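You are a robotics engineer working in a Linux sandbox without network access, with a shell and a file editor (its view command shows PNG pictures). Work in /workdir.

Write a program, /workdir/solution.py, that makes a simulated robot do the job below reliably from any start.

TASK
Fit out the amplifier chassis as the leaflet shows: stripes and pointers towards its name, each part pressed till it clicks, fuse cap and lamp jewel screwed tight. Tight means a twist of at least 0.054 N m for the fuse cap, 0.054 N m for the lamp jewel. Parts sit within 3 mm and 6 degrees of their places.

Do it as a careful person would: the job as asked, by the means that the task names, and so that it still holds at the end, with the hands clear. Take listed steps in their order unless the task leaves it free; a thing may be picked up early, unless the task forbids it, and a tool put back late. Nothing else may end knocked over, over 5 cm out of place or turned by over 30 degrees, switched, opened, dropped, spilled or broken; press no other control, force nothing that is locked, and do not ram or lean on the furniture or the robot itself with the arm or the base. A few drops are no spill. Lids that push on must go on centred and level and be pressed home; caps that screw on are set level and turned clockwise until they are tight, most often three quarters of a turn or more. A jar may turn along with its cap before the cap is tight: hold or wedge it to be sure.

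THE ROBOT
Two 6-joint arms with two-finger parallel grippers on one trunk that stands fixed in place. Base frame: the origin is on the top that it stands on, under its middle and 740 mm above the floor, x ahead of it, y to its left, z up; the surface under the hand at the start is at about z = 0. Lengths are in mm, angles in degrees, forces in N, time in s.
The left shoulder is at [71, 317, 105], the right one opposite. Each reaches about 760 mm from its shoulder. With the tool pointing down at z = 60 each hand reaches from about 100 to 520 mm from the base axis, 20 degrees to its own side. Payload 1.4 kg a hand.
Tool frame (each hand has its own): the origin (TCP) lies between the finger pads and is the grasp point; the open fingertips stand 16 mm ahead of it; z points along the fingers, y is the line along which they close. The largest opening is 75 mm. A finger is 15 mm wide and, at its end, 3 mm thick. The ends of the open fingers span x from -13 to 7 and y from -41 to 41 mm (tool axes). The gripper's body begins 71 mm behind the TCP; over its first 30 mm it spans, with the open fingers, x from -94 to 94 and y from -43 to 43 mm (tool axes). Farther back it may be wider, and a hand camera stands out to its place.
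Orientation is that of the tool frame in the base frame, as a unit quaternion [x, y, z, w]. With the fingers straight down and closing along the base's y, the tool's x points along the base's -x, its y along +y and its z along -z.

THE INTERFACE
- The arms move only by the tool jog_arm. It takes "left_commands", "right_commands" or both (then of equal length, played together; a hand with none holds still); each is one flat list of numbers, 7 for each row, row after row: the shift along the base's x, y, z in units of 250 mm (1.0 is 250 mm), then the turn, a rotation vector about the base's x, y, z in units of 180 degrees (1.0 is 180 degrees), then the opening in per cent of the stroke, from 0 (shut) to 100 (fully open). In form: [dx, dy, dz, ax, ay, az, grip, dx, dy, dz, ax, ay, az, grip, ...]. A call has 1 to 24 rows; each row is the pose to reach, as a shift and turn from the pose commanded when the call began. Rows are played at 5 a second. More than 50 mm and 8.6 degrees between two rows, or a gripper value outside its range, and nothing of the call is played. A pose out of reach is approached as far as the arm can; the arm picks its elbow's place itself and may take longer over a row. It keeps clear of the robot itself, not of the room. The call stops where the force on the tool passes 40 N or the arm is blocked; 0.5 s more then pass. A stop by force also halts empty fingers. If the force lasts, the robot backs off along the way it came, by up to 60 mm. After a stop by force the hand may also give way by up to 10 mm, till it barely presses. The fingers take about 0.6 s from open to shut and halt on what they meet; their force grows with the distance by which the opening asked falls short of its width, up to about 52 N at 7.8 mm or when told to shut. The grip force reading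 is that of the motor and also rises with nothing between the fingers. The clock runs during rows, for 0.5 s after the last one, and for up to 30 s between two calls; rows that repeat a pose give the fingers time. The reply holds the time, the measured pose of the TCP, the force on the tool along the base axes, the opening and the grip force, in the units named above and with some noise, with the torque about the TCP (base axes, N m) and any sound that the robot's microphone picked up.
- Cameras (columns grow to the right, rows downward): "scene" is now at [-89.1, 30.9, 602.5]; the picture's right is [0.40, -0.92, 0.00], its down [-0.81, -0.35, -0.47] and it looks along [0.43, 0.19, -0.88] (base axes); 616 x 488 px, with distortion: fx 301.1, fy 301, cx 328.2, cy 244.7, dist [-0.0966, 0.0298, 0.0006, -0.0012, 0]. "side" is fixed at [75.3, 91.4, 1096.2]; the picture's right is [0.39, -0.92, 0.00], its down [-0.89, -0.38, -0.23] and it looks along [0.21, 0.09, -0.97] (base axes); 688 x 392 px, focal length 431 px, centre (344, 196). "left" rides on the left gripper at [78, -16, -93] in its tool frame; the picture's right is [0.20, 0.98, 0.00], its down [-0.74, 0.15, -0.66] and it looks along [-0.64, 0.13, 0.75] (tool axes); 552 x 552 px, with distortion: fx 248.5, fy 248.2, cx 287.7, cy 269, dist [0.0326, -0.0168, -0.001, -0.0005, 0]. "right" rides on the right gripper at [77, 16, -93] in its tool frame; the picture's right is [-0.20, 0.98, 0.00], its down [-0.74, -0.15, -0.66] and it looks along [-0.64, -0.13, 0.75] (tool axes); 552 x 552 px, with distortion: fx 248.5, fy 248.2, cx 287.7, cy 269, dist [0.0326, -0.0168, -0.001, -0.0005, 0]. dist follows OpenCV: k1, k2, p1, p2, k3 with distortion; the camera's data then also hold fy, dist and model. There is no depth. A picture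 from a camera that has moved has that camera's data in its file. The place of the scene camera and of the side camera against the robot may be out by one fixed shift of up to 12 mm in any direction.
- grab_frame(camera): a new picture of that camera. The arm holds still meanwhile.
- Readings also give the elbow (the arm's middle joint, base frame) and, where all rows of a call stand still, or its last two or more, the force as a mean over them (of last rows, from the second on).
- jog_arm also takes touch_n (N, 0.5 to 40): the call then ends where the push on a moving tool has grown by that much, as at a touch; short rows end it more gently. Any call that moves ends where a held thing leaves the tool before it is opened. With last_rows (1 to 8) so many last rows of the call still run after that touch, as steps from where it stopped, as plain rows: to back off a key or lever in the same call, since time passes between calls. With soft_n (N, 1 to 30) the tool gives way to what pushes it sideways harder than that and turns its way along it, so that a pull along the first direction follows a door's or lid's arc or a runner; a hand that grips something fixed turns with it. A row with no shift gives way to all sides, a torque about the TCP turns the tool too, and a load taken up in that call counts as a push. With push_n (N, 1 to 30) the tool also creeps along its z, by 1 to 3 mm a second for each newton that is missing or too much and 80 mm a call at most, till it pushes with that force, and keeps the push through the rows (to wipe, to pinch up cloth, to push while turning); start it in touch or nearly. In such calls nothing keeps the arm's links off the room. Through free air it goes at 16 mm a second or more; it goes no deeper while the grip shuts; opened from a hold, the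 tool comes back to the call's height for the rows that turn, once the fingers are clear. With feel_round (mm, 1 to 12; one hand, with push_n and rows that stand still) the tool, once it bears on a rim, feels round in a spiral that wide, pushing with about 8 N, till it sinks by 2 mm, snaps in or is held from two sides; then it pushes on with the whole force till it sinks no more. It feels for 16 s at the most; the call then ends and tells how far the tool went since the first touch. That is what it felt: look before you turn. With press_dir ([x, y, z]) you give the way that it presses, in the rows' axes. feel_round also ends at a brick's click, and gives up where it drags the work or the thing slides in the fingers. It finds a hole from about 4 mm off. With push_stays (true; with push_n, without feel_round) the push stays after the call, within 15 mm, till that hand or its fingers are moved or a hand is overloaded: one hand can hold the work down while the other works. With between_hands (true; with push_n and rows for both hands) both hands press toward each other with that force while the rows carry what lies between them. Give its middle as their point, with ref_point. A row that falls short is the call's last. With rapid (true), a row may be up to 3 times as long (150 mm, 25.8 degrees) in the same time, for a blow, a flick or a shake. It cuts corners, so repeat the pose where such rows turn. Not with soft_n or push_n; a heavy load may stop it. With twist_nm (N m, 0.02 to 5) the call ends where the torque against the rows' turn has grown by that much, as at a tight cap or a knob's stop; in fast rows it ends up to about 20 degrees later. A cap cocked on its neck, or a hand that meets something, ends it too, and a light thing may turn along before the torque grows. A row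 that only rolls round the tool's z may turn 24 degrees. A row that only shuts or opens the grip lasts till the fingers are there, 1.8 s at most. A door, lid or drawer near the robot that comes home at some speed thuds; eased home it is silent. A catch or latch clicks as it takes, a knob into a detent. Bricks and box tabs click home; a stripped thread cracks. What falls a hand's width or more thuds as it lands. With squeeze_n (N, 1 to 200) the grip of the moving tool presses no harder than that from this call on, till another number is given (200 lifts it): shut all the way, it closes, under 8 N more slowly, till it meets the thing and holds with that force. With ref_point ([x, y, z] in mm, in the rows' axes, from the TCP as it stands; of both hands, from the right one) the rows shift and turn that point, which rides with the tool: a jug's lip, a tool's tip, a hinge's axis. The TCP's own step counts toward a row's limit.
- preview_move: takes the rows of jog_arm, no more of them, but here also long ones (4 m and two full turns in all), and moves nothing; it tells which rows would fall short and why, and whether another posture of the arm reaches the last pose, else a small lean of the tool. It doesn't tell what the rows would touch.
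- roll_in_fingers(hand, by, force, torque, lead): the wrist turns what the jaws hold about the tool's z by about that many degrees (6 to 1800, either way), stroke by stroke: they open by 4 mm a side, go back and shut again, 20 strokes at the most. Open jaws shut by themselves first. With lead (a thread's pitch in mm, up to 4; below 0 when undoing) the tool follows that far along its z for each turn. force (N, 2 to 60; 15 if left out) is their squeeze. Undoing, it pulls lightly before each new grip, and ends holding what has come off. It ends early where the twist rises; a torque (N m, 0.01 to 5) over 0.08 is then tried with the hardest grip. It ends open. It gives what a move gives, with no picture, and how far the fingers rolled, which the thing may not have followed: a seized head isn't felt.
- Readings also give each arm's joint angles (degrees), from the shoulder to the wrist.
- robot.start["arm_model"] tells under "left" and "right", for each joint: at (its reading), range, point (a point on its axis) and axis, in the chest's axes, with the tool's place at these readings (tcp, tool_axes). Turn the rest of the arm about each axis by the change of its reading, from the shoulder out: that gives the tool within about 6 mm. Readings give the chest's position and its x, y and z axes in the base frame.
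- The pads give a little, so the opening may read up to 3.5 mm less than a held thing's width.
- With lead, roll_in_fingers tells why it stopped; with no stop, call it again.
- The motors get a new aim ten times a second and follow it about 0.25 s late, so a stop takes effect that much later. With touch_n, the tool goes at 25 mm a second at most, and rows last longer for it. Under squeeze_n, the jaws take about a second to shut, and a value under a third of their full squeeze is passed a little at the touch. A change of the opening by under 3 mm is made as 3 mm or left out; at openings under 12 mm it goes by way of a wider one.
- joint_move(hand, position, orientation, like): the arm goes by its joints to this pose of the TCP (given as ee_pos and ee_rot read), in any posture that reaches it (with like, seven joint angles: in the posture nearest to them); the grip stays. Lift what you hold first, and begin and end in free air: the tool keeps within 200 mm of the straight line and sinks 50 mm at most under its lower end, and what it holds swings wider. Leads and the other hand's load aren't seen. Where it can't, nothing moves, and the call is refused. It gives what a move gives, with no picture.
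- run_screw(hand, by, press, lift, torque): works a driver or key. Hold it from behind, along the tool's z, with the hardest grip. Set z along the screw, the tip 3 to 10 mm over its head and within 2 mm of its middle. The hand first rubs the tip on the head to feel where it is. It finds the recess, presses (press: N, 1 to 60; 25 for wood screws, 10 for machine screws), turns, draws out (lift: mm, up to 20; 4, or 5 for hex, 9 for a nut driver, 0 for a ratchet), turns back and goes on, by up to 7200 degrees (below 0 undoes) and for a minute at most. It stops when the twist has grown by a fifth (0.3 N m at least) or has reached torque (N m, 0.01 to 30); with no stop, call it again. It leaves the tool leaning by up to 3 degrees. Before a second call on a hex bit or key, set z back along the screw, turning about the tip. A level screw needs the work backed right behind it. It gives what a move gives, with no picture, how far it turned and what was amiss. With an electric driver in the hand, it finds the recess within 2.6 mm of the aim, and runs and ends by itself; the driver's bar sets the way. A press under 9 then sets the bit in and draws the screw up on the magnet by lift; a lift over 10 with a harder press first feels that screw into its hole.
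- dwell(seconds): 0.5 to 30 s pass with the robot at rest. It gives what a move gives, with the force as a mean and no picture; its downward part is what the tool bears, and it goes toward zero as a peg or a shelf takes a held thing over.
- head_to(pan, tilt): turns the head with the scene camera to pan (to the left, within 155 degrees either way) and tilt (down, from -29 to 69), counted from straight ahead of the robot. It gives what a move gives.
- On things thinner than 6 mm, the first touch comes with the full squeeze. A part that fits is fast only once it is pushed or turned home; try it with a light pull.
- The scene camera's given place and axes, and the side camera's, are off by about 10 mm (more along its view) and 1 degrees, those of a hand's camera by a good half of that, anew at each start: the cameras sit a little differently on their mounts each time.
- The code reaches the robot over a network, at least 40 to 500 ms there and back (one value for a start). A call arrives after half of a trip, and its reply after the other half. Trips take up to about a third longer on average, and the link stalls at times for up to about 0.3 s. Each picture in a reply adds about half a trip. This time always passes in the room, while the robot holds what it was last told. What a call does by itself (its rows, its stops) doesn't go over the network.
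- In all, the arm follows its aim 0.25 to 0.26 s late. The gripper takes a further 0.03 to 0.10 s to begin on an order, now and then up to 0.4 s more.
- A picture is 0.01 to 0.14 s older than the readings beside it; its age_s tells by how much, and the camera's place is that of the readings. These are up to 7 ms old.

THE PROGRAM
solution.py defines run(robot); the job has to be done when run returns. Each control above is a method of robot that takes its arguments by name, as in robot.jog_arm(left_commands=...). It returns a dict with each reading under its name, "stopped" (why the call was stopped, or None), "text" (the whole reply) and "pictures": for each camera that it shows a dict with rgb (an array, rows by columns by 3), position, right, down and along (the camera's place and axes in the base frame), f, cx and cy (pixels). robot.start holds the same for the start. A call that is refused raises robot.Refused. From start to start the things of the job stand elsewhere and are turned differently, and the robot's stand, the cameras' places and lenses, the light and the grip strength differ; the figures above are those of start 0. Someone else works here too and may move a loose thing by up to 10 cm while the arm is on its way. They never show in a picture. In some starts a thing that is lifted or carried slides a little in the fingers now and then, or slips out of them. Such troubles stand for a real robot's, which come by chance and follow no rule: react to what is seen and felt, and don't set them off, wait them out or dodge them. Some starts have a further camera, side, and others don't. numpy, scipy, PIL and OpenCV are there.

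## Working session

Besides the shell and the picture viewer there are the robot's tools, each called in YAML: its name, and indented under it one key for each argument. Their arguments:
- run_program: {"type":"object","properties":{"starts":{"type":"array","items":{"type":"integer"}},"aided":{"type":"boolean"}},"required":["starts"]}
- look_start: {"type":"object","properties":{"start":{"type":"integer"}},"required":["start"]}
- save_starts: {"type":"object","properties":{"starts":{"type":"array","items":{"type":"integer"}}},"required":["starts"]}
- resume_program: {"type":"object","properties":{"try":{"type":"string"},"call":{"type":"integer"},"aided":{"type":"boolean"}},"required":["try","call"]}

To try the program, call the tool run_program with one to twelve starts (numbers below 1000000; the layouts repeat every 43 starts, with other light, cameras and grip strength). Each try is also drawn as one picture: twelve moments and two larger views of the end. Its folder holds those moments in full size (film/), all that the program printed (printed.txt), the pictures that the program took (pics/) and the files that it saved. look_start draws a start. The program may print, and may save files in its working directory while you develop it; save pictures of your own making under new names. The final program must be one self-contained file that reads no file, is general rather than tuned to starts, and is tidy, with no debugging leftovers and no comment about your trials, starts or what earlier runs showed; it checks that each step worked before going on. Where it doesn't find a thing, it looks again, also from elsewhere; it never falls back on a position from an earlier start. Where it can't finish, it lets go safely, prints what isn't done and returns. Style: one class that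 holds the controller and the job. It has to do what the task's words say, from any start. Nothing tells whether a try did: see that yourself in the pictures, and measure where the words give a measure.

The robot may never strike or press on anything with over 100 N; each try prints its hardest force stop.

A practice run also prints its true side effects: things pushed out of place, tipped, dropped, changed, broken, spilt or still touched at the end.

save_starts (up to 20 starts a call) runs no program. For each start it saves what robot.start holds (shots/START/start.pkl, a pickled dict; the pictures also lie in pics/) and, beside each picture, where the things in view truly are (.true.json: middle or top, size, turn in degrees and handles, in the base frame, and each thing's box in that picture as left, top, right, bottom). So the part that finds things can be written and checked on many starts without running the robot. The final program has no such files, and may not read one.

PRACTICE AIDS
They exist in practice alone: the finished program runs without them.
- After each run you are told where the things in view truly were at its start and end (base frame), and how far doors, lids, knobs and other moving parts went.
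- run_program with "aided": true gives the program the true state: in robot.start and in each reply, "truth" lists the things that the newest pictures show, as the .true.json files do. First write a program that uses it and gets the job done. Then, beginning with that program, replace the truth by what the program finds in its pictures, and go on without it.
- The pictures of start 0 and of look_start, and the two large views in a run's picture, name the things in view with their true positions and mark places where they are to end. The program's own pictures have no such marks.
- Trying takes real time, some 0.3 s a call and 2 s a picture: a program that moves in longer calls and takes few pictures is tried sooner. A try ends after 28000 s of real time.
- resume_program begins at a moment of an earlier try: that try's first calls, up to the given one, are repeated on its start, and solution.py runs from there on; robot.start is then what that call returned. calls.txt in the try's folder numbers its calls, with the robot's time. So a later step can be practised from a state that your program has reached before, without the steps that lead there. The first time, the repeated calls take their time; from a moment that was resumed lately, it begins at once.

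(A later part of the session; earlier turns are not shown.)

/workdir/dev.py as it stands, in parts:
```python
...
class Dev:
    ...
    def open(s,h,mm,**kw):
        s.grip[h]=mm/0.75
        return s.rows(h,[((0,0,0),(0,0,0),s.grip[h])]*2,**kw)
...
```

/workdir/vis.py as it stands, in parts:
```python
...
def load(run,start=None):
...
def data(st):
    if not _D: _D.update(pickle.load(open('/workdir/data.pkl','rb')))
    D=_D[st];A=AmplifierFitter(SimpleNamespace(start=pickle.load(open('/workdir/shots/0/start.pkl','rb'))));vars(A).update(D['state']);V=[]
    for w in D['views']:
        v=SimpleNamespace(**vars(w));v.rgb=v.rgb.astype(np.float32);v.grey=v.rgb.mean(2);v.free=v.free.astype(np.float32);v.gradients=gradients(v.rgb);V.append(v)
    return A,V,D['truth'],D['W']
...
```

```bash
cd /workdir; cat src/d_class.py src/e_plan.py
```

```text
class AmplifierFitter:
    """The controller of both arms and the job that they do."""

    def __init__(self, robot):
        self.robot = robot
        self.reply = robot.start
        self.base, self.limits, self.mount = {}, {}, {}
        for hand in HANDS:
            model = robot.start["arm_model"][hand]
            self.base[hand] = np.add(robot.start["chest position"], [*model["point"][0][:2], model["point"][1][2]])
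            self.limits[hand] = np.delete(model["range"], 2, 0).T
        self.read = {hand: self.read_pose(hand) for hand in HANDS}
        self.aim = dict(self.read)
        self.opening = dict.fromkeys(HANDS, OPEN)
        self.calibration = {hand: CALIBRATION_MEAN.copy() for hand in HANDS}
        self.finger_fix = {}
        self.fixes = []
        self.places = []
        self.landmark = {}
        self.mark_pictures = [mark_picture(name, width, height) for name, _, width, height in MARKS]
        self.parts, self.holders, self.unseen = [], [], []
        self.rng = np.random.default_rng(0)
        self.held = dict.fromkeys(HANDS)

    def place(self, name):
        """Pose of the chassis or of the tray on a hand's side."""
        return self.places[self.landmark[name]]

    @property
    def chassis(self):
        return self.place("chassis")

    # ------------------------------------------------------------ kinematics

    def links(self, hand, joints):
        """Frames of shoulder, elbow, wrist pitch, wrist yaw and tool for joint angles (... x 6)."""
        side = HANDS[hand]
        q = np.moveaxis(joints, -1, 0)
        shoulder = shift(*self.base[hand]) @ turn("z", side * q[0]) @ shift(20, 0, 0) @ turn("y", q[1])
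        elbow = shoulder @ shift(0, 0, 264) @ turn("y", q[2])
        pitch = elbow @ shift(-60, 0, 245) @ turn("y", q[3])
        yaw = pitch @ shift(0, 0, 74) @ turn("x", side * (q[4] - 90))
        return shoulder, elbow, pitch, yaw, yaw @ turn("z", side * q[5]) @ shift(*TCP_OFFSET)

    def solve(self, hand, tool):
        """Joint angles at which an ideal arm has this tool pose; NaN where it is too far away."""
        side = HANDS[hand]
        wrist = tool[..., :3, 3] - tool[..., :3, :3] @ TCP_OFFSET - self.base[hand]
        swing = heading(wrist)
        local = turn("z", -swing) @ tool
        pitch = np.arctan2(local[..., 0, 2], local[..., 2, 2]) % (2 * np.pi)
        out = np.hypot(wrist[..., 0], wrist[..., 1]) - 20 - 74 * np.sin(pitch)
        up = wrist[..., 2] - 74 * np.cos(pitch)
        forearm = np.hypot(60, 245)
        cosine = (out ** 2 + up ** 2 - 264 ** 2 - forearm ** 2) / (2 * 264 * forearm)
        bend = np.arccos(np.where(np.abs(cosine) < 1, cosine, np.nan))
        shoulder = np.arctan2(out, up) - np.arctan2(forearm * np.sin(bend), 264 + forearm * cosine)
        elbow = bend + np.arctan2(60, 245)
        yaw = np.pi / 2 - side * np.arcsin(np.clip(local[..., 1, 2], -1, 1))
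        roll = side * np.arctan2(local[..., 1, 0], local[..., 1, 1])
        return np.degrees(np.stack([side * np.radians(swing), shoulder, elbow, pitch - shoulder - elbow, yaw, roll], -1))

    def joint_errors(self, hand, joints, calibration):
        """By how much the joints truly stand beyond what they read."""
        shoulder, elbow, pitch, yaw, tool = self.links(hand, joints)
        weight = carry(tool, [(-44, 0, -86)])[..., 0, :]
        errors = np.zeros(joints.shape) + calibration[:6]
        for k, (frame, axis) in enumerate(((shoulder, 1), (elbow, 1), (pitch, 1), (yaw, 0))):
            lever = (np.cross(weight - frame[..., :3, 3], [0, 0, -1e-3]) * frame[..., :3, axis]).sum(-1)
            errors[..., k + 1] += calibration[12 + k] * lever * (HANDS[hand] if axis == 0 else 1)
        return errors

    def true_tool(self, hand, joints, calibration=None):
        calibration = self.calibration[hand] if calibration is None else calibration
        tool = self.links(hand, joints + self.joint_errors(hand, joints, calibration))[-1]
        return self.base_step(hand, calibration) @ tool

    def base_step(self, hand, calibration):
        lean = turn("x", calibration[19]) @ turn("y", calibration[20])
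        middle = self.base[hand] + [300, 0, 0]
        return shift(*middle + calibration[16:19]) @ lean @ shift(*-middle)

    def joints_for(self, hand, tool):
        """Joint readings at which the tool truly has this pose."""
        ideal = self.solve(hand, inverse(self.base_step(hand, self.calibration[hand])) @ tool)
        joints = ideal - self.calibration[hand][:6]
        for _ in range(2):
            joints = ideal - self.joint_errors(hand, joints, self.calibration[hand])
        return joints

    def joint_room(self, hand, joints):
        """Degrees to the nearest end of a joint; a nearly straight elbow counts as one."""
        low, high = self.limits[hand]
        room = np.minimum(np.minimum(joints - low, high - joints).min(-1), (joints[..., 2] - 30) / 2)
        return np.nan_to_num(room, nan=-99.0)

    def joints(self, hand):
        return self.solve(hand, self.read[hand])

    def tool(self, hand):
        return self.true_tool(hand, self.joints(hand))

    def camera_mount(self, hand, calibration=None):
        calibration = self.calibration[hand] if calibration is None else calibration
        return inverse(to_pose(calibration[6:12])) @ self.mount[hand]

    # ------------------------------------------------------------ moving

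    def read_pose(self, hand):
        pose = self.links(hand, np.delete(self.reply[hand + "_joint angles"], 2))[-1]
        pose[:3, 3] = self.reply[hand + "_ee_pos"]
        return pose

    def take_reply(self, reply):
        self.reply = reply
        self.read = {hand: self.read_pose(hand) for hand in HANDS}
        return reply

    def play(self, hand, joints, **options):
        """Plays rows of joint readings. Returns why the arm stopped early, or None."""
        poses = self.links(hand, np.array(joints))[-1]
        for first in range(0, len(poses), 24):
            rows, aim = poses[first:first + 24], self.aim[hand]
            turns = Rotation.from_matrix(rows[:, :3, :3] @ aim[:3, :3].T).as_rotvec() / np.pi
            grip = np.full((len(rows), 1), 100 * self.opening[hand] / OPEN)
            commands = np.hstack([(rows[:, :3, 3] - aim[:3, 3]) / 250, turns, grip]).ravel().tolist()
            reply = self.take_reply(self.robot.jog_arm(**{hand + "_commands": commands}, **options))
            lost = reply["stopped"] or "push_n" in options
            self.aim[hand] = self.read[hand] if lost else rows[-1]
            if reply["stopped"]:
                return reply["stopped"]
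        return None

    def aimed_joints(self, hand):
        """The joint angles that the arm is told to hold; those it reads if the two have drifted apart."""
        gap = to_step(inverse(self.aim[hand]) @ self.read[hand])
        if np.linalg.norm(gap[:3]) > 4 or np.linalg.norm(gap[3:]) > 2:
            self.aim[hand] = self.read[hand]
        return self.solve(hand, self.aim[hand])

    def spaced(self, hand, path, stride):
        """Rows along a path of joint angles that are at most a stride (mm) and 7 degrees apart and ease in and out."""
        fine = np.concatenate([np.linspace(a, b, 40, endpoint=False) for a, b in zip(path, path[1:])] + [path[-1:]])
        poses = self.links(hand, fine)[-1]
        steps = to_step(inverse(poses[:-1]) @ poses[1:])
        cost = np.maximum(np.linalg.norm(steps[:, :3], axis=1) / stride, np.linalg.norm(steps[:, 3:], axis=1) / 7)
        cost = np.concatenate([[0], np.cumsum(cost + 1e-9)])
        ease = np.minimum(1, np.minimum(np.arange(1, 200), 3) / 3)
        count = int(np.ceil(cost[-1])) + 2
        pace = np.minimum(ease[:count], ease[:count][::-1]) if count < 200 else np.ones(count)
        marks = np.cumsum(pace) / pace.sum() * cost[-1]
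        return np.stack([np.interp(marks, cost, column) for column in fine.T], 1)

    def straight(self, hand, start, goal):
        """Joint readings along the straight line between two true tool poses."""
        step = to_step(inverse(start) @ goal)
        return self.joints_for(hand, start @ to_pose(np.linspace(0, 1, 7)[:, None] * step))

    def follow(self, hand, path, stride=30, **options):
        path = np.vstack([self.aimed_joints(hand), path])
        rows = self.spaced(hand, path, stride)
        return self.play(hand, [*rows, rows[-1]], **options)

    def glide(self, hand, goal, stride=15, **options):
        """Moves the tool straight to a true pose."""
        start = self.true_tool(hand, self.aimed_joints(hand))
        return self.follow(hand, self.straight(hand, start, goal)[1:], stride, **options)

    def settle(self, hand, goal, tolerance=0.45, tries=3):
        """Brings the tool exactly to a true pose close by, shaking off the joints' friction."""
        joints = self.joints_for(hand, goal)
        for _ in range(tries):
            stopped = self.play(hand, joints + SHAKE)
            if stopped:
                return stopped
            miss = np.linalg.norm((self.read[hand] - self.aim[hand])[:3, 3])
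            gap = to_step(inverse(self.aim[hand]) @ self.read[hand])
            self.aim[hand] = self.aim[hand] @ to_pose(gap * (1 if miss > 1 else 0.6))
            if miss < tolerance:
                break
        return None

    def set_opening(self, hand, opening, **options):
        self.opening[hand] = float(np.clip(opening, 0, OPEN))
        self.play(hand, [self.solve(hand, self.aim[hand])] * 3, **options)
        return self.reply[hand + "_opening"]

    # ------------------------------------------------------------ keeping clear

    def furniture(self):
        """Clouds of points on all that stands on the table apart from the parts."""
        clouds = [carry(self.chassis, box_points(*box, top, top, 1.3)) for *box, top in FURNITURE]
        leaflet = box_points(185, 345, -330, 220, 0, 0, 1.3)
        leaflet[:, 2] = np.minimum((leaflet[:, 0] - 175) * 2.2, 280) - CHASSIS_TOP
        clouds.append(carry(self.chassis, leaflet))
        for place, radius, height in FIXTURES:
            clouds.append(carry(self.chassis @ shift(*place, 0), turned_points([(radius, height), (0, height)], 1.3)))
        for tray in map(self.place, HANDS):
            x, y = TRAY_HALF
            floor = box_points(-x, x, -y, y, TRAY_FLOOR, TRAY_FLOOR, 1.3)
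            floor[(np.abs(floor[:, :2]) > (x - 7, y - 7)).any(1), 2] = TRAY_RIM
            clouds.append(carry(tray, floor))
        clouds.append(turned_points([(55, 700), (0, 700)], 1.3))
        return clouds

    def obstacles(self, hand, without=()):
        """Height layers of everything that this hand must keep clear of."""
        clouds = self.furniture()
        for other, base in self.base.items():
            radius, height = (62, 150) if other == hand else (100, 450)
            clouds.append(turned_points([(radius, height), (0, height)], 1.3) + [*base[:2], 0])
            clouds.append(box_points(-45, 45, -110, 110, 8, 8, 1.3) + [*base[:2], 0])
        for holder in self.holders:
            clouds.append(carry(holder.pose, turned_points([(holder.radius, 0), (0, 0)], 1.3)))
        for part in self.parts:
            if part.pose is not None and part not in (*without, *self.held.values()):
                clouds.append(carry(part.pose, part.kind.cloud))
        clouds += [carry(self.chassis, box_points(*box, top, top, 1.3)) for *box, top in self.unseen]
        return height_layers(clouds)

    def hand_points(self, hand):
        """Points on the hand and on what it holds, in the tool frame."""
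        part = self.held[hand]
        if part is None:
            return gripper_points(self.opening[hand])
        return np.vstack([gripper_points(2 * part.kind.radius), carry(part.in_hand, part.kind.hull)])

    def route(self, hand, goal, layers):
        """Joint angles along a way to a goal that keeps well clear, or None."""
        start, points = self.aimed_joints(hand), self.hand_points(hand)
        ends = clearance(layers, self.true_tool(hand, np.array([start, goal])), points)
        low, high = self.limits[hand]
        best = (np.inf, None, -99)
        for count, wildness in ((1, 0.0), (60, 0.5), (120, 1.0), (240, 1.6)):
            lift = np.array([0, -14, -4, -4, 0, 0]) * self.rng.uniform(0, 2, (count, 2, 1))
            noise = self.rng.normal(size=(count, 2, 6)) * [4, 4, 9, 9, 4, 8]
            shares = np.sort(self.rng.uniform(-0.3, 1.3, (count, 2, 1)).clip(0, 1), 1)
            vias = np.clip(start + shares * (goal - start) + wildness * (lift + noise), low + 3, high - 3)
            vias[..., 2] = np.maximum(vias[..., 2], 36)
            paths = np.concatenate([np.tile(start, (count, 1, 1)), vias, np.tile(goal, (count, 1, 1))], 1)
            steps = np.diff(paths, axis=1)
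            share = (np.arange(12)[:, None] + 0.5) / 12
            room = clearance(layers, self.true_tool(hand, paths[:, :3, None] + steps[:, :, None] * share), points)
            lengths = np.linalg.norm(steps * [6, 6, 5, 4, 3, 1.5], axis=-1)
            risk = np.where(room < 0, 200 - 10 * room, (1 - room / MARGINS[-1]) ** 2 * 30)
            costs = ((lengths + 5) * (1 + risk.mean(-1))).sum(1)
            k = costs.argmin()
            if costs[k] < best[0]:
                best = (costs[k], paths[k, 1:], room[k].min())
            if best[2] >= (MARGINS[-1] if count == 1 else min(20, *ends)):
                break
        return best[1] if best[2] >= min(4, *ends) else None

    def travel(self, hand, goal, layers=None):
        """Takes the arm through free air to these joint angles, the other arm out of its way."""
        other = self.other(hand)
        if not np.array_equal(goal, PARKED) and np.abs(self.joints(other) - PARKED).max() > 5:
            self.travel(other, PARKED)
        path = self.route(hand, goal, self.obstacles(hand) if layers is None else layers)
        if path is None:
            raise Setback(f"no free way for the {hand} arm")
        stopped = self.follow(hand, path, 35)
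        if stopped:
            raise Setback(f"the {hand} arm was stopped on its way: {stopped}")

    def other(self, hand):
        return next(other for other in HANDS if other != hand)

    def rise(self, hand, height):
        """Lifts the hand straight up, as far as the arm reaches."""
        start = self.true_tool(hand, self.aimed_joints(hand))
        goals = shift(0, 0, np.linspace(0, height, 13)) @ start
        within = np.cumprod(self.joint_room(hand, self.joints_for(hand, goals[1:])) > 0.5).sum()
        if within:
            self.glide(hand, goals[within])

    def look_at(self, hand, point, distance, elevation=60, earlier=(), without=()):
        """Takes a view of a point from about this distance and elevation, from elsewhere than the earlier views."""
        count = 5000
        uniform = lambda low, high: self.rng.uniform(low, high, count)
        swing = heading(np.asarray(point) - self.base[hand])
        tools = (turn("z", swing + uniform(-25, 25)) @ turn("y", 180 - uniform(-10, 50)) @ turn("x", uniform(-25, 25))
                 @ turn("z", uniform(-110, 110)))
        ranges = distance * uniform(0.85, 1.0) ** self.rng.choice([1, -1, -4], count)
        aside = uniform(-1, 1)
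        sights = (turn("y", -uniform(8, 30)) @ turn("x", 15 * aside))[:, :3, 2] * ranges[:, None]
        mount = self.camera_mount(hand)[:3, 3]
        tools[:, :3, 3] = point - np.einsum("nij,nj->ni", tools[:, :3, :3], mount + sights)
        joints = self.joints_for(hand, tools)
        usable = self.joint_room(hand, joints) > 3
        tools, joints, ranges, aside = tools[usable], joints[usable], ranges[usable], aside[usable]
        layers = self.obstacles(hand)
        room = clearance(layers, tools, self.hand_points(hand))
        rays = unit(carry(tools, [mount])[:, 0] - point)
        line = point + rays[:, None] * np.linspace(25, distance * 0.8, 20)[:, None]
        blocking = self.obstacles(hand, without)[2] if without else layers[2]
        cost = (((np.degrees(np.arcsin(rays[:, 2])) - elevation) / 12) ** 2 + (np.log(ranges / distance) / 0.2) ** 2
                + 0.5 * aside ** 2 + (MARGINS[-1] - room) / 5 + (line[..., 2] < blocking[map_cells(line)]).sum(1)
                + np.linalg.norm((joints - self.joints(hand)) * [1, 1, 1, 1, 1, 0.5], axis=1) / 60)
        for view in earlier:
            apart = np.degrees(np.arccos((rays @ unit(view.pose[:3, 3] - point)).clip(-1, 1)))
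            cost += 12 * np.exp(-(apart / 28) ** 2)
        cost[room < 14] = np.inf
        if not np.isfinite(cost).any():
            raise Setback(f"the {hand} camera finds no place to look from")
        self.travel(hand, joints[cost.argmin()], layers)
        return self.steady_view(hand)
```

```bash
cd /workdir; cat src/f_see.py; cat devfit.py; cat solution.py
```

```text
    # ------------------------------------------------------------ placing the cameras

    def make_view(self, picture):
        axes = Rotation.from_matrix(np.array([picture["right"], picture["down"], picture["along"]]).T)
        pose = shift(*picture["position"])
        pose[:3, :3] = axes.as_matrix()
        rgb = np.asarray(picture["rgb"], np.float32)
        return SimpleNamespace(
            pose=pose, rgb=rgb, grey=rgb.mean(2), gradients=gradients(rgb), free=np.ones(rgb.shape[:2], np.float32),
            focal=np.array([picture["f"], picture.get("fy", picture["f"])]), fixes={}, marks=0,
            centre=np.array([picture["cx"], picture["cy"]]), dist=picture.get("dist", np.zeros(5)))

    def grab(self, camera):
        return self.make_view(self.robot.grab_frame(camera=camera)["pictures"][camera])

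    def hand_view(self, hand):
        """A picture from a hand's camera, placed by the arm's readings and calibration."""
        view = self.grab(hand)
        self.mount.setdefault(hand, inverse(self.read[hand]) @ view.pose)
        self.read[hand] = view.pose @ inverse(self.mount[hand])
        view.hand, view.joints, view.opening = hand, self.joints(hand), self.reply[hand + "_opening"]
        self.place_view(view)
        if hand not in self.finger_fix and self.held[hand] is None:
            self.fit_fingers(view)
        self.mask_gripper(view)
        return view

    def steady_view(self, hand):
        """A view from the resting hand, placed exactly by the chassis and the trays where it shows them."""
        self.take_reply(self.robot.dwell(seconds=0.5))
        view = self.hand_view(hand)
        self.anchor(view)
        return view

    def anchor(self, view):
        """Finds the landmarks in a view and improves the calibration by them."""
        known = sum(fix.hand == view.hand for fix in self.fixes)
        spread = np.repeat([(14, 3), (6, 1.2), (4, 0.8), (3, 0.6), (2, 0.4)][min(known, 4)], 3)
        if known < 4:
            self.sight_chassis(view, spread)
        self.fix_by_marks(view, spread, 4.0)
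        self.fix_by_marks(view, spread, 2.0)
        if known or view.fixes:
            for side in HANDS:
                self.fix_by_tray(view, side, spread)
        if view.fixes:
            self.note_fixes(view)
            self.calibrate()
        self.place_view(view)

    def anchor_again(self, views):
        """Goes over earlier views once more, now that the calibration tells closely where their landmarks are."""
        spread = np.repeat((2, 0.4), 3)
        self.fixes = [fix for fix in self.fixes if not any(fix.joints is view.joints for view in views)]
        for view in views:
            view.fixes = {}
            self.place_view(view)
            self.fix_by_marks(view, spread, 4.0)
            self.fix_by_marks(view, spread, 2.0)
            for side in HANDS:
                self.fix_by_tray(view, side, spread)
            if view.fixes:
                self.note_fixes(view)
        self.calibrate()
        for view in views:
            self.place_view(view)

    def place_view(self, view):
        """Sets the pose of a view from the arm's readings and from the landmarks found in it."""
        tool, mount = self.true_tool(view.hand, view.joints), self.camera_mount(view.hand)
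        information, pull = np.diag(WOBBLE ** -2.0), np.zeros(6)
        for index, (seen, known) in view.fixes.items():
            information = information + known
            pull += known @ to_step(inverse(tool) @ self.places[index] @ seen @ inverse(mount))
        view.tool = tool @ to_pose(np.linalg.solve(information, pull))
        view.pose = view.tool @ mount

    def finger_lines(self, hand, opening):
        for outline, side in zip(FINGER_OUTLINES, (HANDS[hand], -HANDS[hand])):
            yield side, (outline + [0, opening / 2, 0]) * [1, side, 1]

    def mask_gripper(self, view):
        """Marks the pixels that the gripper leaves free."""
        shapes = [[(x, y, z) for x in (8, -62) for y in (-65, 65) for z in (-63, -130)]]
        for side, line in self.finger_lines(view.hand, view.opening):
            root = (FINGER_ROOT + [0, view.opening / 2, 0]) * [1, side, 1]
            shapes += [line[1:6], np.vstack([line[:2], line[5:], root])]
        for corners in shapes:
            pixels = np.round(project(view, carry(view.tool, corners))).astype(np.int32)
            cv2.fillConvexPoly(view.free, cv2.convexHull(pixels), 0)
        view.free = cv2.erode(view.free, np.ones((5, 5)), borderValue=0)

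    def fit_fingers(self, view):
        """Finds from the open fingers' outline how the camera truly sits on the hand."""
        points, tangents = [], []
        for side, line in self.finger_lines(view.hand, view.opening):
            for a, b in zip(line, line[1:]):
                count = max(3, int(np.linalg.norm(b - a) / 2))
                points += list(a + (b - a) * (np.arange(count)[:, None] + 0.5) / count)
                tangents += [unit(b - a) * side] * count
        nominal = view.pose @ inverse(self.mount[view.hand])
        step, information, support = fit_outline(
            lambda step: [(view, nominal @ to_pose(step), np.array(points), np.array(tangents), np.ones(len(points)))],
            CALIBRATION_SPREAD[6:12], (30, 12, 4, 2.5))
        if support > 0.5:
            self.finger_fix[view.hand] = step, np.linalg.cholesky(information + 1e-6 * np.eye(6)).T
            self.calibration[view.hand][6:12] = step
            self.place_view(view)

    def mark_scores(self, view, reach):
        """For each mark in sight: its place and how well the picture matches it at shifts of up to a reach."""
        for (_, place, width, height), (picture, mask) in zip(MARKS, self.mark_pictures):
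            area = carry(self.chassis, level_grid(place, height / 2 + 1.5, width / 2 + 1, 3).reshape(-1, 3))
            if not in_sight(view, area).all():
                continue
            half_x, half_y = (np.array(picture.shape) // 2 + round(reach / MARK_PITCH)) * MARK_PITCH
            patch = sample(view.grey, project(view, carry(self.chassis, level_grid(place, half_x, half_y, MARK_PITCH))))
            scores = cv2.matchTemplate(patch, picture, cv2.TM_CCOEFF_NORMED, mask=mask)
            yield np.array(place, float), np.nan_to_num(scores, posinf=0, neginf=0).clip(-1, 1)

    def sight_chassis(self, view, spread):
        """Turns and shifts a view roughly to where it must be to show the marks as it does."""
        reach = round(3 * spread[0] + 12 * spread[3])
        found = list(self.mark_scores(view, reach))
        if len(found) < 5:
            return
        places = np.array([place for place, _ in found])
        tables = [cv2.GaussianBlur(cv2.dilate(scores.clip(0.3) ** 2, np.ones((5, 5))), (0, 0), 2) for _, scores in found]
        eye = inverse(self.chassis) @ view.pose

        def score(steps):
            rays = carry(eye @ inverse(to_pose(steps)) @ inverse(eye), places) - eye[:3, 3]
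            gaps = eye[:3, 3] + rays * ((places[:, 2] - eye[2, 3]) / rays[..., 2])[..., None] - places
            cells = (reach - gaps[..., 1::-1]) / MARK_PITCH
            return sum(sample(table, cells[:, k]) for k, table in enumerate(tables))

        view.pose = view.pose @ to_pose(search(score, spread, 8, 12000))
        view.tool = view.pose @ inverse(self.camera_mount(view.hand))

    def fix_by_marks(self, view, spread, reach):
        """Places a view exactly by the names and sockets of the chassis."""
        places, pixels = [], []
        for place, scores in self.mark_scores(view, reach):
            row, column = np.unravel_index(scores.argmax(), scores.shape)
            if scores[row, column] > 0.7 and 0 < row < len(scores) - 1 and 0 < column < len(scores) - 1:
                cell = np.array([row + peak_offset(*scores[row - 1:row + 2, column]),
                                 column + peak_offset(*scores[row, column - 1:column + 2])])
                places.append(place)
                pixels.append(project(view, carry(self.chassis, [place + [*(reach - cell * MARK_PITCH), 0]]))[0])
        view.marks = 0
        view.fixes.pop(self.landmark["chassis"], None)
        if len(places) < 2:
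            return self.place_view(view)
        points, start, mount = carry(self.chassis, places), view.tool, self.camera_mount(view.hand)

        def misses(step):
            view.tool = start @ to_pose(step)
            view.pose = view.tool @ mount
            return (project(view, points) - pixels).ravel() / 0.15

        step = np.zeros(6)
        for scale in (30, 10, 4, 2, 2):
            gaps = misses(step)
            slopes = np.array([misses(step + 0.01 * e) - gaps for e in np.eye(6)]).T / 0.01
            weights = np.repeat(1 / (1 + (gaps.reshape(-1, 2) ** 2).sum(1) / scale ** 2), 2)
            information = slopes.T * weights @ slopes
            step -= np.linalg.solve(information + np.diag(spread ** -2.0), slopes.T @ (weights * gaps) + step / spread ** 2)
        view.marks = int((np.linalg.norm(misses(step).reshape(-1, 2), axis=1) < 4).sum())
        if view.marks >= (2 if spread[0] <= 2 else 5):
            view.fixes[self.landmark["chassis"]] = inverse(self.chassis) @ view.pose, information
        else:
            self.place_view(view)

    def fix_by_tray(self, view, side, spread):
        """Finds where a view stands to a tray by the tray's grey edge against the wood."""
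        index = self.landmark[side]
        sightings = sum(index in fix.indices for fix in self.fixes)
        spread = spread + np.repeat((0, 0) if sightings > 1 else (4, 0.5), 3)
        in_tool = inverse(view.tool) @ self.places[index]
        points, tangents = tray_outline(carry(inverse(self.places[index]), view.pose[None, :3, 3])[0])
        placed = carry(self.places[index], points)
        shown = in_sight(view, placed) & ~self.behind_chassis(view, placed)
        shown &= np.linalg.norm(placed - view.pose[:3, 3], axis=1) < 450
        if shown.sum() < 35:
            return
        floor = carry(self.places[index], level_grid((0, 0, TRAY_FLOOR), 110, 110, 10).reshape(-1, 3))
        floor = floor[in_sight(view, floor) & ~self.behind_chassis(view, floor)]
        if len(floor) < 50:
            return
        view.tray_colour = np.median(sample(view.rgb, project(view, floor)), 0) + 1
        red, _, blue = cv2.split(cv2.GaussianBlur(view.rgb / view.tray_colour, (0, 0), 0.6))
        greyest = cv2.erode(np.log((red + 0.1) / (blue + 0.1)), np.ones((9, 9)))[..., None]
        warmth = SimpleNamespace(**vars(view))
        warmth.gradients = [slope * (greyest < 0.17) for slope in gradients(160 * (red - blue))]
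        points, tangents = carry(in_tool, points[shown]), tangents[shown] @ in_tool[:3, :3].T
        step, information, support = fit_outline(
            lambda step: [(warmth, view.tool @ to_pose(step), points, tangents, -np.ones(len(points)))],
            spread, (6 * spread[0], 6, 3, 2.5))
        view.tray_support = getattr(view, "tray_support", {}) | {side: (round(float(support), 2), len(points))}
        if support > 0.45:
            view.fixes[index] = inverse(view.tool @ to_pose(step) @ in_tool) @ view.pose, information * 0.5

    def behind_chassis(self, view, points):
        line = carry(inverse(self.chassis), np.linspace(points, view.pose[:3, 3], 60)[1:])
        return np.any([(line > (x0, y0, -99)).all(-1) & (line < (x1, y1, top)).all(-1)
                       for x0, x1, y0, y1, top in FURNITURE], (0, 1))

    def note_fixes(self, view):
        """Keeps for the calibration how a view stood to its landmarks; all of them share the arm's wobble."""
        indices = (list(view.fixes) * 3)[:3]
        blocks = [view.fixes[index][1] * (k < len(view.fixes)) for k, index in enumerate(indices)]
        stacked = np.vstack(blocks)
        information = block_diag(*blocks) - stacked @ np.linalg.solve(sum(blocks) + np.diag(WOBBLE ** -2.0), stacked.T)
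        values, vectors = np.linalg.eigh(information)
        self.fixes.append(SimpleNamespace(
            hand=view.hand, joints=view.joints, indices=indices, seen=[view.fixes[index][0] for index in indices],
            root=(vectors * np.sqrt(values.clip(0))).T))

    def calibrate(self):
        """Fits both arms' errors and the landmarks' places to all the views that show landmarks."""
        start = np.array(self.places)
        fixes = {hand: [np.array([getattr(fix, key) for fix in self.fixes if fix.hand == hand])
                        for key in ("joints", "indices", "seen", "root")] for hand in HANDS}
        size = 2 * len(CALIBRATION_MEAN)

        def misses(x):
            moves = x[size:].reshape(-1, 3)
            places = start @ shift(moves[:, 0], moves[:, 1], 0) @ turn("z", moves[:, 2])
            self.places = list(places)
            rows = [(moves / [30, 30, 4]).ravel()]
            for hand, calibration in zip(HANDS, x[:size].reshape(2, -1)):
                self.calibration[hand] = calibration.copy()
                rows.append((calibration - CALIBRATION_MEAN) / CALIBRATION_SPREAD)
                if hand in self.finger_fix:
                    step, root = self.finger_fix[hand]
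                    rows.append(root @ (calibration[6:12] - step))
                joints, indices, seen, roots = fixes[hand]
                if len(joints):
                    tools = places[indices] @ seen @ inverse(self.camera_mount(hand))
                    gaps = small_step(inverse(self.true_tool(hand, joints))[:, None] @ tools)
                    rows.append(np.einsum("nij,nj->ni", roots, gaps.reshape(-1, 18)).ravel())
            return np.concatenate(rows)

        guess = np.concatenate([*self.calibration.values(), np.zeros(3 * len(start))])
        return misses(least_squares(misses, guess, loss="soft_l1", f_scale=2.0, max_nfev=8, ftol=1e-3, x_scale="jac").x)

    def set_landmark(self, name, pose):
        self.landmark[name] = len(self.places)
        self.places.append(pose)

    def find_chassis(self, view):
        """How well a picture of the scene camera shows the chassis, and the chassis' rough pose in it."""
        pitch = 3.0
        grid = level_grid((330, 0, CHASSIS_TOP + 14), 330, 720, pitch)
        ground = np.log(sample(view.rgb, project(view, grid)).min(2) + 20)
        ground -= cv2.GaussianBlur(ground, (0, 0), 8)
        plan = level_grid(0, 114, 150, pitch)
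        window = np.ones(plan.shape[:2], np.float32)
        contrast = np.sqrt(cv2.matchTemplate(ground ** 2, window, cv2.TM_CCORR) + 0.01 * window.size)
        best = (-1, None)
        for yaw in range(-44, 45, 2):
            local = carry(turn("z", -yaw), plan)
            drawn = np.zeros(plan.shape[:2], np.float32)
            for name, place, width, height in MARKS:
                gap = local[..., :2] - place[:2]
                if name in PIN_RINGS:
                    drawn += np.linalg.norm(gap, axis=-1) < width * 0.8
                else:
                    drawn += 0.4 * (np.abs(gap) < (height / 2, width / 2)).all(-1)
            drawn = cv2.GaussianBlur(drawn, (0, 0), 1) - cv2.GaussianBlur(drawn, (0, 0), 8)
            _, score, _, (column, row) = cv2.minMaxLoc(
                cv2.matchTemplate(ground, drawn, cv2.TM_CCOEFF) / np.linalg.norm(drawn) / contrast)
            if score > best[0]:
                x, y, _ = grid[row + len(plan) // 2, column + plan.shape[1] // 2]
                best = (score, shift(x, y, CHASSIS_TOP) @ turn("z", yaw))
        return best
"""development subclass: logs views and replies"""
import sys; sys.path.insert(0,'/workdir')
from core import *
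import core,pickle,time,traceback
np.set_printoptions(precision=2,suppress=True,linewidth=170)
class Dev(AmplifierFitter):
    def __init__(s,robot):
        s.log=[];s.tag='';s.t0=time.process_time();super().__init__(robot)
    def grab(s,camera):
        r=s.robot.grab_frame(camera=camera);v=s.make_view(r['pictures'][camera]);v.truth=r.get('truth');v.camera=camera;v.tag=s.tag
        v.n=len(s.log);s.log.append(v);return v
    def save(s):
        out=[]
        for v in s.log:
            w=SimpleNamespace(**{k:x for k,x in vars(v).items() if k not in('gradients','grey','colour','odds','ground')});w.rgb=v.rgb.astype(np.uint8);w.free=v.free.astype(np.uint8);out.append(w)
        pickle.dump(dict(views=out,state={k:getattr(s,k) for k in ('places','landmark','calibration','fixes','finger_fix','mount')}),open('views.pkl','wb'))
    def begin(s):
        c=s.find_chassis(s.make_view(s.robot.start['pictures']['scene']))[1];s.set_landmark('chassis',c)
        for h,k in HANDS.items(): s.set_landmark(h,c@shift(0,-k*TRAY_OFFSET,-CHASSIS_TOP))
        s.unseen=[(-160,170,150,560,62),(-130,130,-445,-175,25)]
        for h in HANDS: s.hand_view(h);s.rise(h,45)
    def views(s,h,pts,d,e=62):
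        vs=[]
        for p in pts: vs.append(s.look_at(h,carry(s.chassis,[p])[0],d,e,vs[-3:]))
        return vs
import sys; sys.path.insert(0,'/workdir')
from devfit import *
def run(robot):
    A=Dev(robot)
    try:
        A.begin()
        A.views('right',[(-30,-70,0),(-30,-70,0)],190)
        A.views('right',[(0,-290,-30),(30,-310,-30),(-20,-330,-30)],210)
        A.views('left',[(-30,50,0),(-30,50,0)],190)
        A.views('left',[(0,290,-20),(30,330,-20),(40,430,-30),(0,440,-30)],220)
        print([v.marks for v in A.log],[to_step(inverse(A.chassis)@A.place(h))[[0,1,5]] for h in HANDS],(A.calibrate()**2).sum().round())
    except Exception: traceback.print_exc(file=sys.stdout)
    A.save()
```

```bash
cd /workdir; cat vis.py; cat mkdata.py; cat t6.py; cat fake.py; cat build.py; ls runs; ls v | head -80
```

```text
from core import *
import pickle,mont
np.set_printoptions(precision=2,suppress=True,linewidth=170)
def vcam(v,C,half,res=None,n=300,up=(0,0,1)):
    """virtual camera at the view's place, looking at C; returns picture and projector"""
    C=np.array(C,float);o=v.pose[:3,3];z=unit(C-o);x=unit(np.cross(z,up));y=np.cross(z,x)
    g=(np.arange(n)-(n-1)/2)*2*half/n
    P=C+g[None,:,None]*x+g[:,None,None]*y
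    uv=project(v,P).astype(np.float32);im=cv2.remap(np.ascontiguousarray(v.rgb).astype(np.uint8),uv[...,0],uv[...,1],cv2.INTER_CUBIC)
    D=np.linalg.norm(C-o)
    def pr(X):
        d=np.asarray(X,float)-o;return np.stack([d@x,d@y],-1)/(d@z)[...,None]*D*n/(2*half)+(n-1)/2
    pr.ray=lambda u:(o,unit(C+(u[0]-(n-1)/2)*2*half/n*x+(u[1]-(n-1)/2)*2*half/n*y-o))
    return np.ascontiguousarray(im[...,::-1]),pr
def dots(im,p,c=(0,255,0)):
    for u in np.reshape(p,(-1,2)):
        if 0<=u[0]<im.shape[1]-1 and 0<=u[1]<im.shape[0]-1: im[int(round(u[1])),int(round(u[0]))]=c
def circ(x,y,z,r,n=40):
    a=np.linspace(0,2*np.pi,n,endpoint=False);return np.c_[x+r*np.cos(a),y+r*np.sin(a),a*0+z]
def box(x0,x1,y0,y1,z0,z1,n=30):
    c=np.array([(x,y,z) for x in(x0,x1) for y in (y0,y1) for z in (z0,z1)],float)
    return np.concatenate([np.linspace(c[i],c[i^b],n) for i in range(8) for b in(1,2,4) if i<i^b])
def lab(im,t): cv2.putText(im,str(t),(2,12),0,0.4,(0,255,255),1);return im
def gain(im,g=0.6): return (255*(im/255.)**g).astype(np.uint8)
def ray(v,u):
    K=np.array([[v.focal[0],0,v.centre[0]],[0,v.focal[1],v.centre[1]],[0,0,1]])
    n=cv2.undistortPointsIter(np.array(u,float).reshape(-1,1,2),K,np.array(v.dist,float),None,None,(3,20,1e-9)).reshape(2)
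    return v.pose[:3,3],unit(v.pose[:3,:3]@[*n,1])
def onz(v,u,z):
    o,d=ray(v,u);return o+d*(z-o[2])/d[2]
def load(run,start=None):
    import glob
    d=sorted(glob.glob(f'/workdir/runs/{run:03d}_start{"*" if start is None else start}'))[0]
    D=pickle.load(open(d+'/views.pkl','rb'))
    A=AmplifierFitter(SimpleNamespace(start=pickle.load(open('/workdir/shots/0/start.pkl','rb'))))
    vars(A).update(D['state'])
    for v in D['views']:
        v.rgb=v.rgb.astype(np.float32);v.grey=v.rgb.mean(2);v.free=v.free.astype(np.float32);v.gradients=gradients(v.rgb)
        if hasattr(v,'hand'): A.place_view(v)
    return A,D['views']
def upright(v): return np.ascontiguousarray(v.rgb[::-1,::-1,::-1]).astype(np.uint8)
def axis_frame(foot,top):
    z=unit(np.array(top,float)-foot);x=unit(np.cross([0.01,1,0.02],z));T=shift(*foot);T[:3,:3]=np.c_[x,np.cross(z,x),z];return T
def side(v,T,H,R=24,res=0.2,lo=-8):
    e=carry(inverse(T),[v.pose[:3,3]])[0];s=unit(np.array([-e[1],e[0],0]))
    z=np.arange(H+12,lo,-res);r=np.arange(-R,R,res)
    P=z[:,None,None]*[0,0,1]+r[None,:,None]*s
    uv=project(v,carry(T,P)).astype(np.float32);im=gain(cv2.remap(v.rgb.astype(np.uint8),uv[...,0],uv[...,1],cv2.INTER_CUBIC))[...,::-1].copy()
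    for zz in range(0,int(H)+1,5):
        y=int(round((H+12-zz)/res));cv2.line(im,(0,y),(12 if zz%10 else 6,y),(0,255,0),1)
        if zz%10==0: cv2.putText(im,str(zz),(7,y+4),0,0.35,(0,255,255),1)
    def pr(X):
        d=X-e;n=np.cross(s,[0,0,1]);Y=e+d*((-e@n)/(d@n))[:,None];return np.c_[(Y@s+R)/res,(H+12-Y[:,2])/res]
    return im,pr,e
_D={}
def data(st):
    if not _D: _D.update(pickle.load(open('/workdir/data.pkl','rb')))
    D=_D[st];A=AmplifierFitter(SimpleNamespace(start=pickle.load(open('/workdir/shots/0/start.pkl','rb'))));vars(A).update(D['state']);V=[]
    for w in D['views']:
        v=SimpleNamespace(**vars(w));v.rgb=v.rgb.astype(np.float32);v.grey=v.rgb.mean(2);v.free=v.free.astype(np.float32);v.gradients=gradients(v.rgb);V.append(v)
    return A,V,D['truth'],D['W']
STARTS=(10,11,16,20,28,32,34,42,15)
from t6 import *
import json,glob
DATA={}
for run,sts in ((9,(10,11,16,20,28,32,34)),(8,(42,15))):
  for st in sts:
    D=pickle.load(open(f'runs/{run:03d}_start{st}/views.pkl','rb'));V=D['views'][2:]
    ch,mo=(D['chassis'],D['mount']) if run==8 else (D['state']['places'][0],D['state']['mount'])
    A=redo(V,ch,mo,False);c1=(A.calibrate()**2).sum();A.anchor_again(V)
    th=list({(t['name'],tuple(t['centre'])):t for v in V for t in v.truth}.values())
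    k=[t for t in th if t['name']=='control knob'];x0=k[0]['centre'][0];yc=max(t['centre'][1] for t in k)+230
    print(st,round(c1),round((A.calibrate()**2).sum()),[to_step(inverse(A.chassis)@A.place(h))[[0,1,5]] for h in HANDS],len(th))
    for v in V: v.rgb=v.rgb.astype(np.uint8);v.grey=v.gradients=None;v.free=v.free.astype(np.uint8)
    DATA[st]=dict(views=V,state={k:getattr(A,k) for k in ('places','landmark','calibration','fixes','finger_fix','mount')},truth=th,W=A.chassis@shift(-x0,-yc,-50))
pickle.dump(DATA,open('data.pkl','wb'))
from vis import *
import time,dev,core
def redo(V,chassis,mount,verbose=True):
    A=AmplifierFitter(SimpleNamespace(start=pickle.load(open('/workdir/shots/0/start.pkl','rb'))))
    A.mount=mount;A.set_landmark('chassis',chassis)
    for h,s in HANDS.items(): A.set_landmark(h,chassis@shift(0,-s*TRAY_OFFSET,-CHASSIS_TOP))
    for v in V:
        t=time.time()
        v.rgb=v.rgb.astype(np.float32);v.grey=v.rgb.mean(2);v.gradients=gradients(v.rgb);v.free=np.ones(v.grey.shape,np.float32);v.fixes={};v.tray_support={}
        A.place_view(v)
        if v.hand not in A.finger_fix: A.fit_fingers(v)
        A.mask_gripper(v);p=inverse(A.chassis)@v.tool
        if not A.fixes:
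            A.anchor(v)
        else: A.anchor(v)
        if verbose: print(v.hand,v.marks,v.tray_support,to_step(inverse(A.chassis@p)@v.tool),round(time.time()-t,1))
    for v in V: A.place_view(v)
    return A
if __name__=='__main__':
  for st in (42,15):
    D=pickle.load(open(f'runs/008_start{st}/views.pkl','rb'));V=[v for v in D['views'] if v.n not in (0,1)]
    A=redo(V,D['chassis'],D['mount'])
    print([to_step(inverse(A.chassis)@A.place(h))[[0,1,5]] for h in HANDS],A.calibration,(A.calibrate()**2).sum())
"""kinematic stand-in for the robot, for dry runs"""
import pickle,sys,numpy as np,dev
from scipy.spatial.transform import Rotation as Rot
class Fake:
    class Refused(Exception): pass
    def __init__(s,n):
        s.start=pickle.load(open(f'/workdir/shots/{n}/start.pkl','rb'));s.r=dict(s.start);s.rows=0
        s.P={h:dev.fk(h,np.delete(s.r[h+'_joint angles'],2)) for h in dev.SG}
    def jog_arm(s,**k):
        for h in dev.SG:
            if h+'_commands' in k:
                c=np.reshape(k[h+'_commands'],(-1,7));s.rows+=len(c);p,R=s.P[h];d=np.diff(np.vstack([np.zeros(7),c]),axis=0)
                assert len(c)<=24 and np.linalg.norm(d[:,:3],axis=1).max()<.2
                RR=Rot.from_rotvec(np.vstack([np.zeros(3),c[:,3:6]])*np.pi);assert np.degrees((RR[1:]*RR[:-1].inv()).magnitude()).max()<8.6
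                for row in c:
                    q=dev.ik(h,p+row[:3]*250,Rot.from_rotvec(row[3:6]*np.pi).as_matrix()@R);assert (q>dev.LO).all() and (q<dev.HI).all(),q
                s.P[h]=dev.fk(h,q);s.r[h+'_joint angles']=np.insert(q,2,0);s.r[h+'_ee_pos']=s.P[h][0];s.r[h+'_opening']=c[-1,6]*.75
        return dict(s.r)
    def dwell(s,seconds): return dict(s.r)
    def grab_frame(s,camera):
        p=dict(s.start['pictures'][camera])
        if camera in dev.SG:
            t,R=s.P[camera];a,B=dev.HE[camera];p['position']=t+R@a;p['right'],p['down'],p['along']=(R@B).T
        return {'pictures':{camera:p}}
if __name__=='__main__':
    import solution,os;os.chdir('/tmp');f=Fake(int(sys.argv[1]));solution.run(f);print(f.rows)
import glob,sys
src=''.join(open(f).read() for f in sorted(glob.glob('/workdir/src/[a-y]_*.py')))
open('/workdir/core.py','w').write(src)
if len(sys.argv)>1 and sys.argv[1]=='final': open('/workdir/solution.py','w').write(src+open('/workdir/src/z_run.py').read())
002_start1
005_start0
006_start0
007_start0
008_start15
008_start42
009_start10
009_start11
009_start16
009_start20
009_start28
009_start32
009_start34
a.png
b.png
```

View /workdir/start0/pics/000_scene.png

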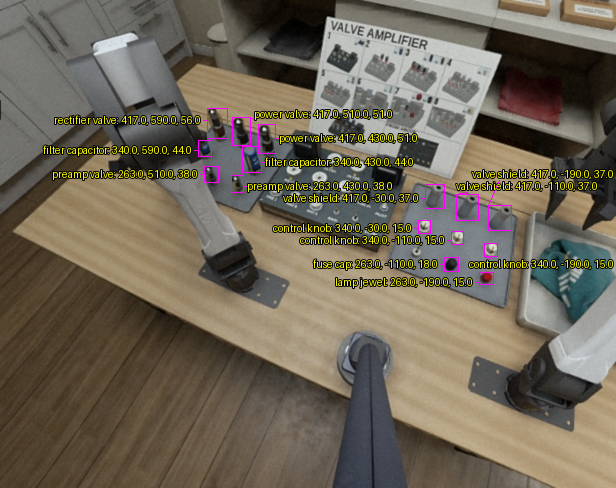

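```bash
cd /workdir; sed -i 's/if shown.sum() < 35:/if shown.sum() < 45:/; s/if support > 0.45:/if support > 0.56:/' src/f_see.py; python3 build.py; time python3 mkdata.py; python3 - <<'E'
from vis import *
for st in (15,10,42):
    A,V,T,W=data(st)
    print(st,[(v.hand[0],v.marks,getattr(v,'tray_support',None)) for v in V])
A,V,T,W=data(20)
for t in T: print(t)
import pickle
s=pickle.load(open('shots/0/start.pkl','rb'));print(s['arm_model']['left']['range'],s['arm_model']['left']['point'])
E
```

```text
10 43 42 [array([ -0.81, 312.91,   0.21]), array([  -0.11, -310.02,    0.01])] 17
11 39 38 [array([ -0.12, 310.48,   0.01]), array([  -0.27, -310.22,   -0.09])] 17
16 45 48 [array([  0.06, 309.67,   0.1 ]), array([  -0.17, -310.18,   -0.18])] 17
20 27 27 [array([ -0.07, 309.99,   0.02]), array([  -0.12, -310.2 ,   -0.09])] 17
28 38 45 [array([ -5.66, 307.25,   0.61]), array([  -0.1 , -310.08,   -0.  ])] 17
32 37 43 [array([ -0.01, 310.03,   0.12]), array([   0.03, -310.24,    0.03])] 16
34 34 39 [array([ -0.28, 309.98,   0.08]), array([  -0.36, -310.23,   -0.14])] 17
42 124 230 [array([  0.02, 309.89,   0.11]), array([   0.6 , -310.31,   -0.15])] 17
15 55 55 [array([ -1.24, 310.06,   0.05]), array([  -0.  , -310.14,    0.01])] 17
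15 [('r', 6, {'right': (0.71, 98)}), ('r', 15, {}), ('r', 16, {}), ('r', 9, {'right': (0.86, 60)}), ('r', 9, {'right': (0.83, 92)}), ('r', 0, {'right': (0.93, 60)}), ('r', 0, {'right': (0.8, 95)}), ('r', 0, {'right': (0.7, 63)}), ('l', 15, {'left': (0.49, 47)}), ('l', 11, {}), ('l', 12, {}), ('l', 0, {'left': (0.75, 102)}), ('l', 0, {'left': (0.74, 72)}), ('l', 0, {'left': (0.87, 85)}), ('l', 0, {'left': (0.72, 90)}), ('l', 0, {'left': (0.7, 110)}), ('l', 0, {'left': (0.84, 130)}), ('l', 0, {'left': (0.82, 73)})]
10 [('r', 13, {'right': (0.84, 45)}), ('r', 13, {}), ('r', 9, {'right': (0.95, 73)}), ('r', 0, {'right': (0.77, 94)}), ('r', 11, {'right': (0.75, 111)}), ('l', 13, {}), ('l', 14, {}), ('l', 0, {'left': (0.7, 95)}), ('l', 0, {'left': (0.68, 110)}), ('l', 0, {'left': (0.63, 85)}), ('l', 0, {'left': (0.54, 82)})]
42 [('r', 17, {'right': (0.81, 63)}), ('r', 12, {}), ('r', 13, {}), ('r', 2, {'right': (0.63, 143)}), ('r', 5, {'right': (0.81, 97)}), ('r', 0, {'right': (0.77, 130)}), ('r', 0, {'right': (0.79, 93)}), ('r', 0, {'right': (0.71, 59)}), ('l', 15, {}), ('l', 12, {}), ('l', 15, {}), ('l', 0, {'left': (0.76, 104)}), ('l', 0, {'left': (0.8, 84)}), ('l', 7, {'left': (0.66, 89)}), ('l', 0, {'left': (0.76, 109)}), ('l', 0, {'left': (0.72, 74)}), ('l', 0, {'left': (0.79, 89)}), ('l', 0, {'left': (0.67, 62)})]
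{'name': 'glass fuse', 'centre': [263.0, -230.0, 21.0], 'size': [6.0, 6.0, 32.0], 'yaw': -90.0, 'tilt': 0, 'foot_top_z': [5.0, 37.0]}
{'name': 'filter capacitor', 'centre': [351.0, 429.0, 42.0], 'size': [33.0, 33.0, 74.0], 'yaw': -19.0, 'tilt': 0, 'foot_top_z': [5.0, 80.0]}
{'name': 'filter capacitor', 'centre': [340.0, 230.0, 44.0], 'size': [33.0, 33.0, 74.0], 'yaw': -80.0, 'tilt': 0, 'foot_top_z': [7.0, 81.0]}
{'name': 'rectifier valve', 'centre': [429.0, 430.0, 25.0], 'size': [39.0, 39.0, 98.0], 'yaw': -43.0, 'tilt': 96, 'foot_top_z': [0.0, 51.0]}
{'name': 'power valve', 'centre': [422.0, 355.0, 21.0], 'size': [32.0, 32.0, 88.0], 'yaw': -83.0, 'tilt': 92, 'foot_top_z': [1.0, 41.0]}
{'name': 'power valve', 'centre': [417.0, 230.0, 51.0], 'size': [32.0, 32.0, 88.0], 'yaw': -95.0, 'tilt': 0, 'foot_top_z': [7.0, 95.0]}
{'name': 'preamp valve', 'centre': [263.0, 390.0, 38.0], 'size': [21.0, 21.0, 58.0], 'yaw': -81.0, 'tilt': 0, 'foot_top_z': [9.0, 67.0]}
{'name': 'preamp valve', 'centre': [263.0, 310.0, 38.0], 'size': [21.0, 21.0, 58.0], 'yaw': -102.0, 'tilt': 0, 'foot_top_z': [9.0, 67.0]}
{'name': 'preamp valve', 'centre': [263.0, 230.0, 38.0], 'size': [21.0, 21.0, 58.0], 'yaw': -82.0, 'tilt': 0, 'foot_top_z': [9.0, 67.0]}
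{'name': 'valve shield', 'centre': [417.0, -230.0, 37.0], 'size': [27.0, 27.0, 64.0], 'yaw': -83.0, 'tilt': 0, 'foot_top_z': [5.0, 70.0]}
{'name': 'valve shield', 'centre': [417.0, -310.0, 37.0], 'size': [27.0, 27.0, 64.0], 'yaw': -91.0, 'tilt': 0, 'foot_top_z': [5.0, 70.0]}
{'name': 'valve shield', 'centre': [417.0, -390.0, 37.0], 'size': [27.0, 27.0, 64.0], 'yaw': -95.0, 'tilt': 0, 'foot_top_z': [5.0, 70.0]}
{'name': 'control knob', 'centre': [340.0, -230.0, 15.0], 'size': [27.0, 27.0, 20.0], 'yaw': -95.0, 'tilt': 0, 'foot_top_z': [5.0, 25.0]}
{'name': 'control knob', 'centre': [340.0, -310.0, 15.0], 'size': [27.0, 27.0, 20.0], 'yaw': -96.0, 'tilt': 0, 'foot_top_z': [5.0, 25.0]}
{'name': 'control knob', 'centre': [340.0, -390.0, 15.0], 'size': [27.0, 27.0, 20.0], 'yaw': -91.0, 'tilt': 0, 'foot_top_z': [5.0, 25.0]}
{'name': 'fuse cap', 'centre': [263.0, -310.0, 18.0], 'size': [22.0, 22.0, 25.0], 'yaw': -90.0, 'tilt': 0, 'foot_top_z': [5.0, 30.0]}
{'name': 'lamp jewel', 'centre': [263.0, -390.0, 15.0], 'size': [22.0, 22.0, 20.0], 'yaw': -90.0, 'tilt': 0, 'foot_top_z': [5.0, 25.0]}
[[-148.0, 173.0], [-88.0, 118.0], [0.0, 0.0], [2.0, 175.0], [-88.0, 88.0], [2.0, 178.0], [-118.0, 118.0]] [[60.0, 300.0, -40.9], [70.8, 316.8, 0.0], [70.8, 316.8, 0.0], [75.2, 323.6, 263.9], [211.1, 535.8, 253.4], [232.9, 569.9, 179.9], [211.6, 537.1, 144.1]]
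real	1m15.185s
user	2m9.824s
sys	0m0.474s
```

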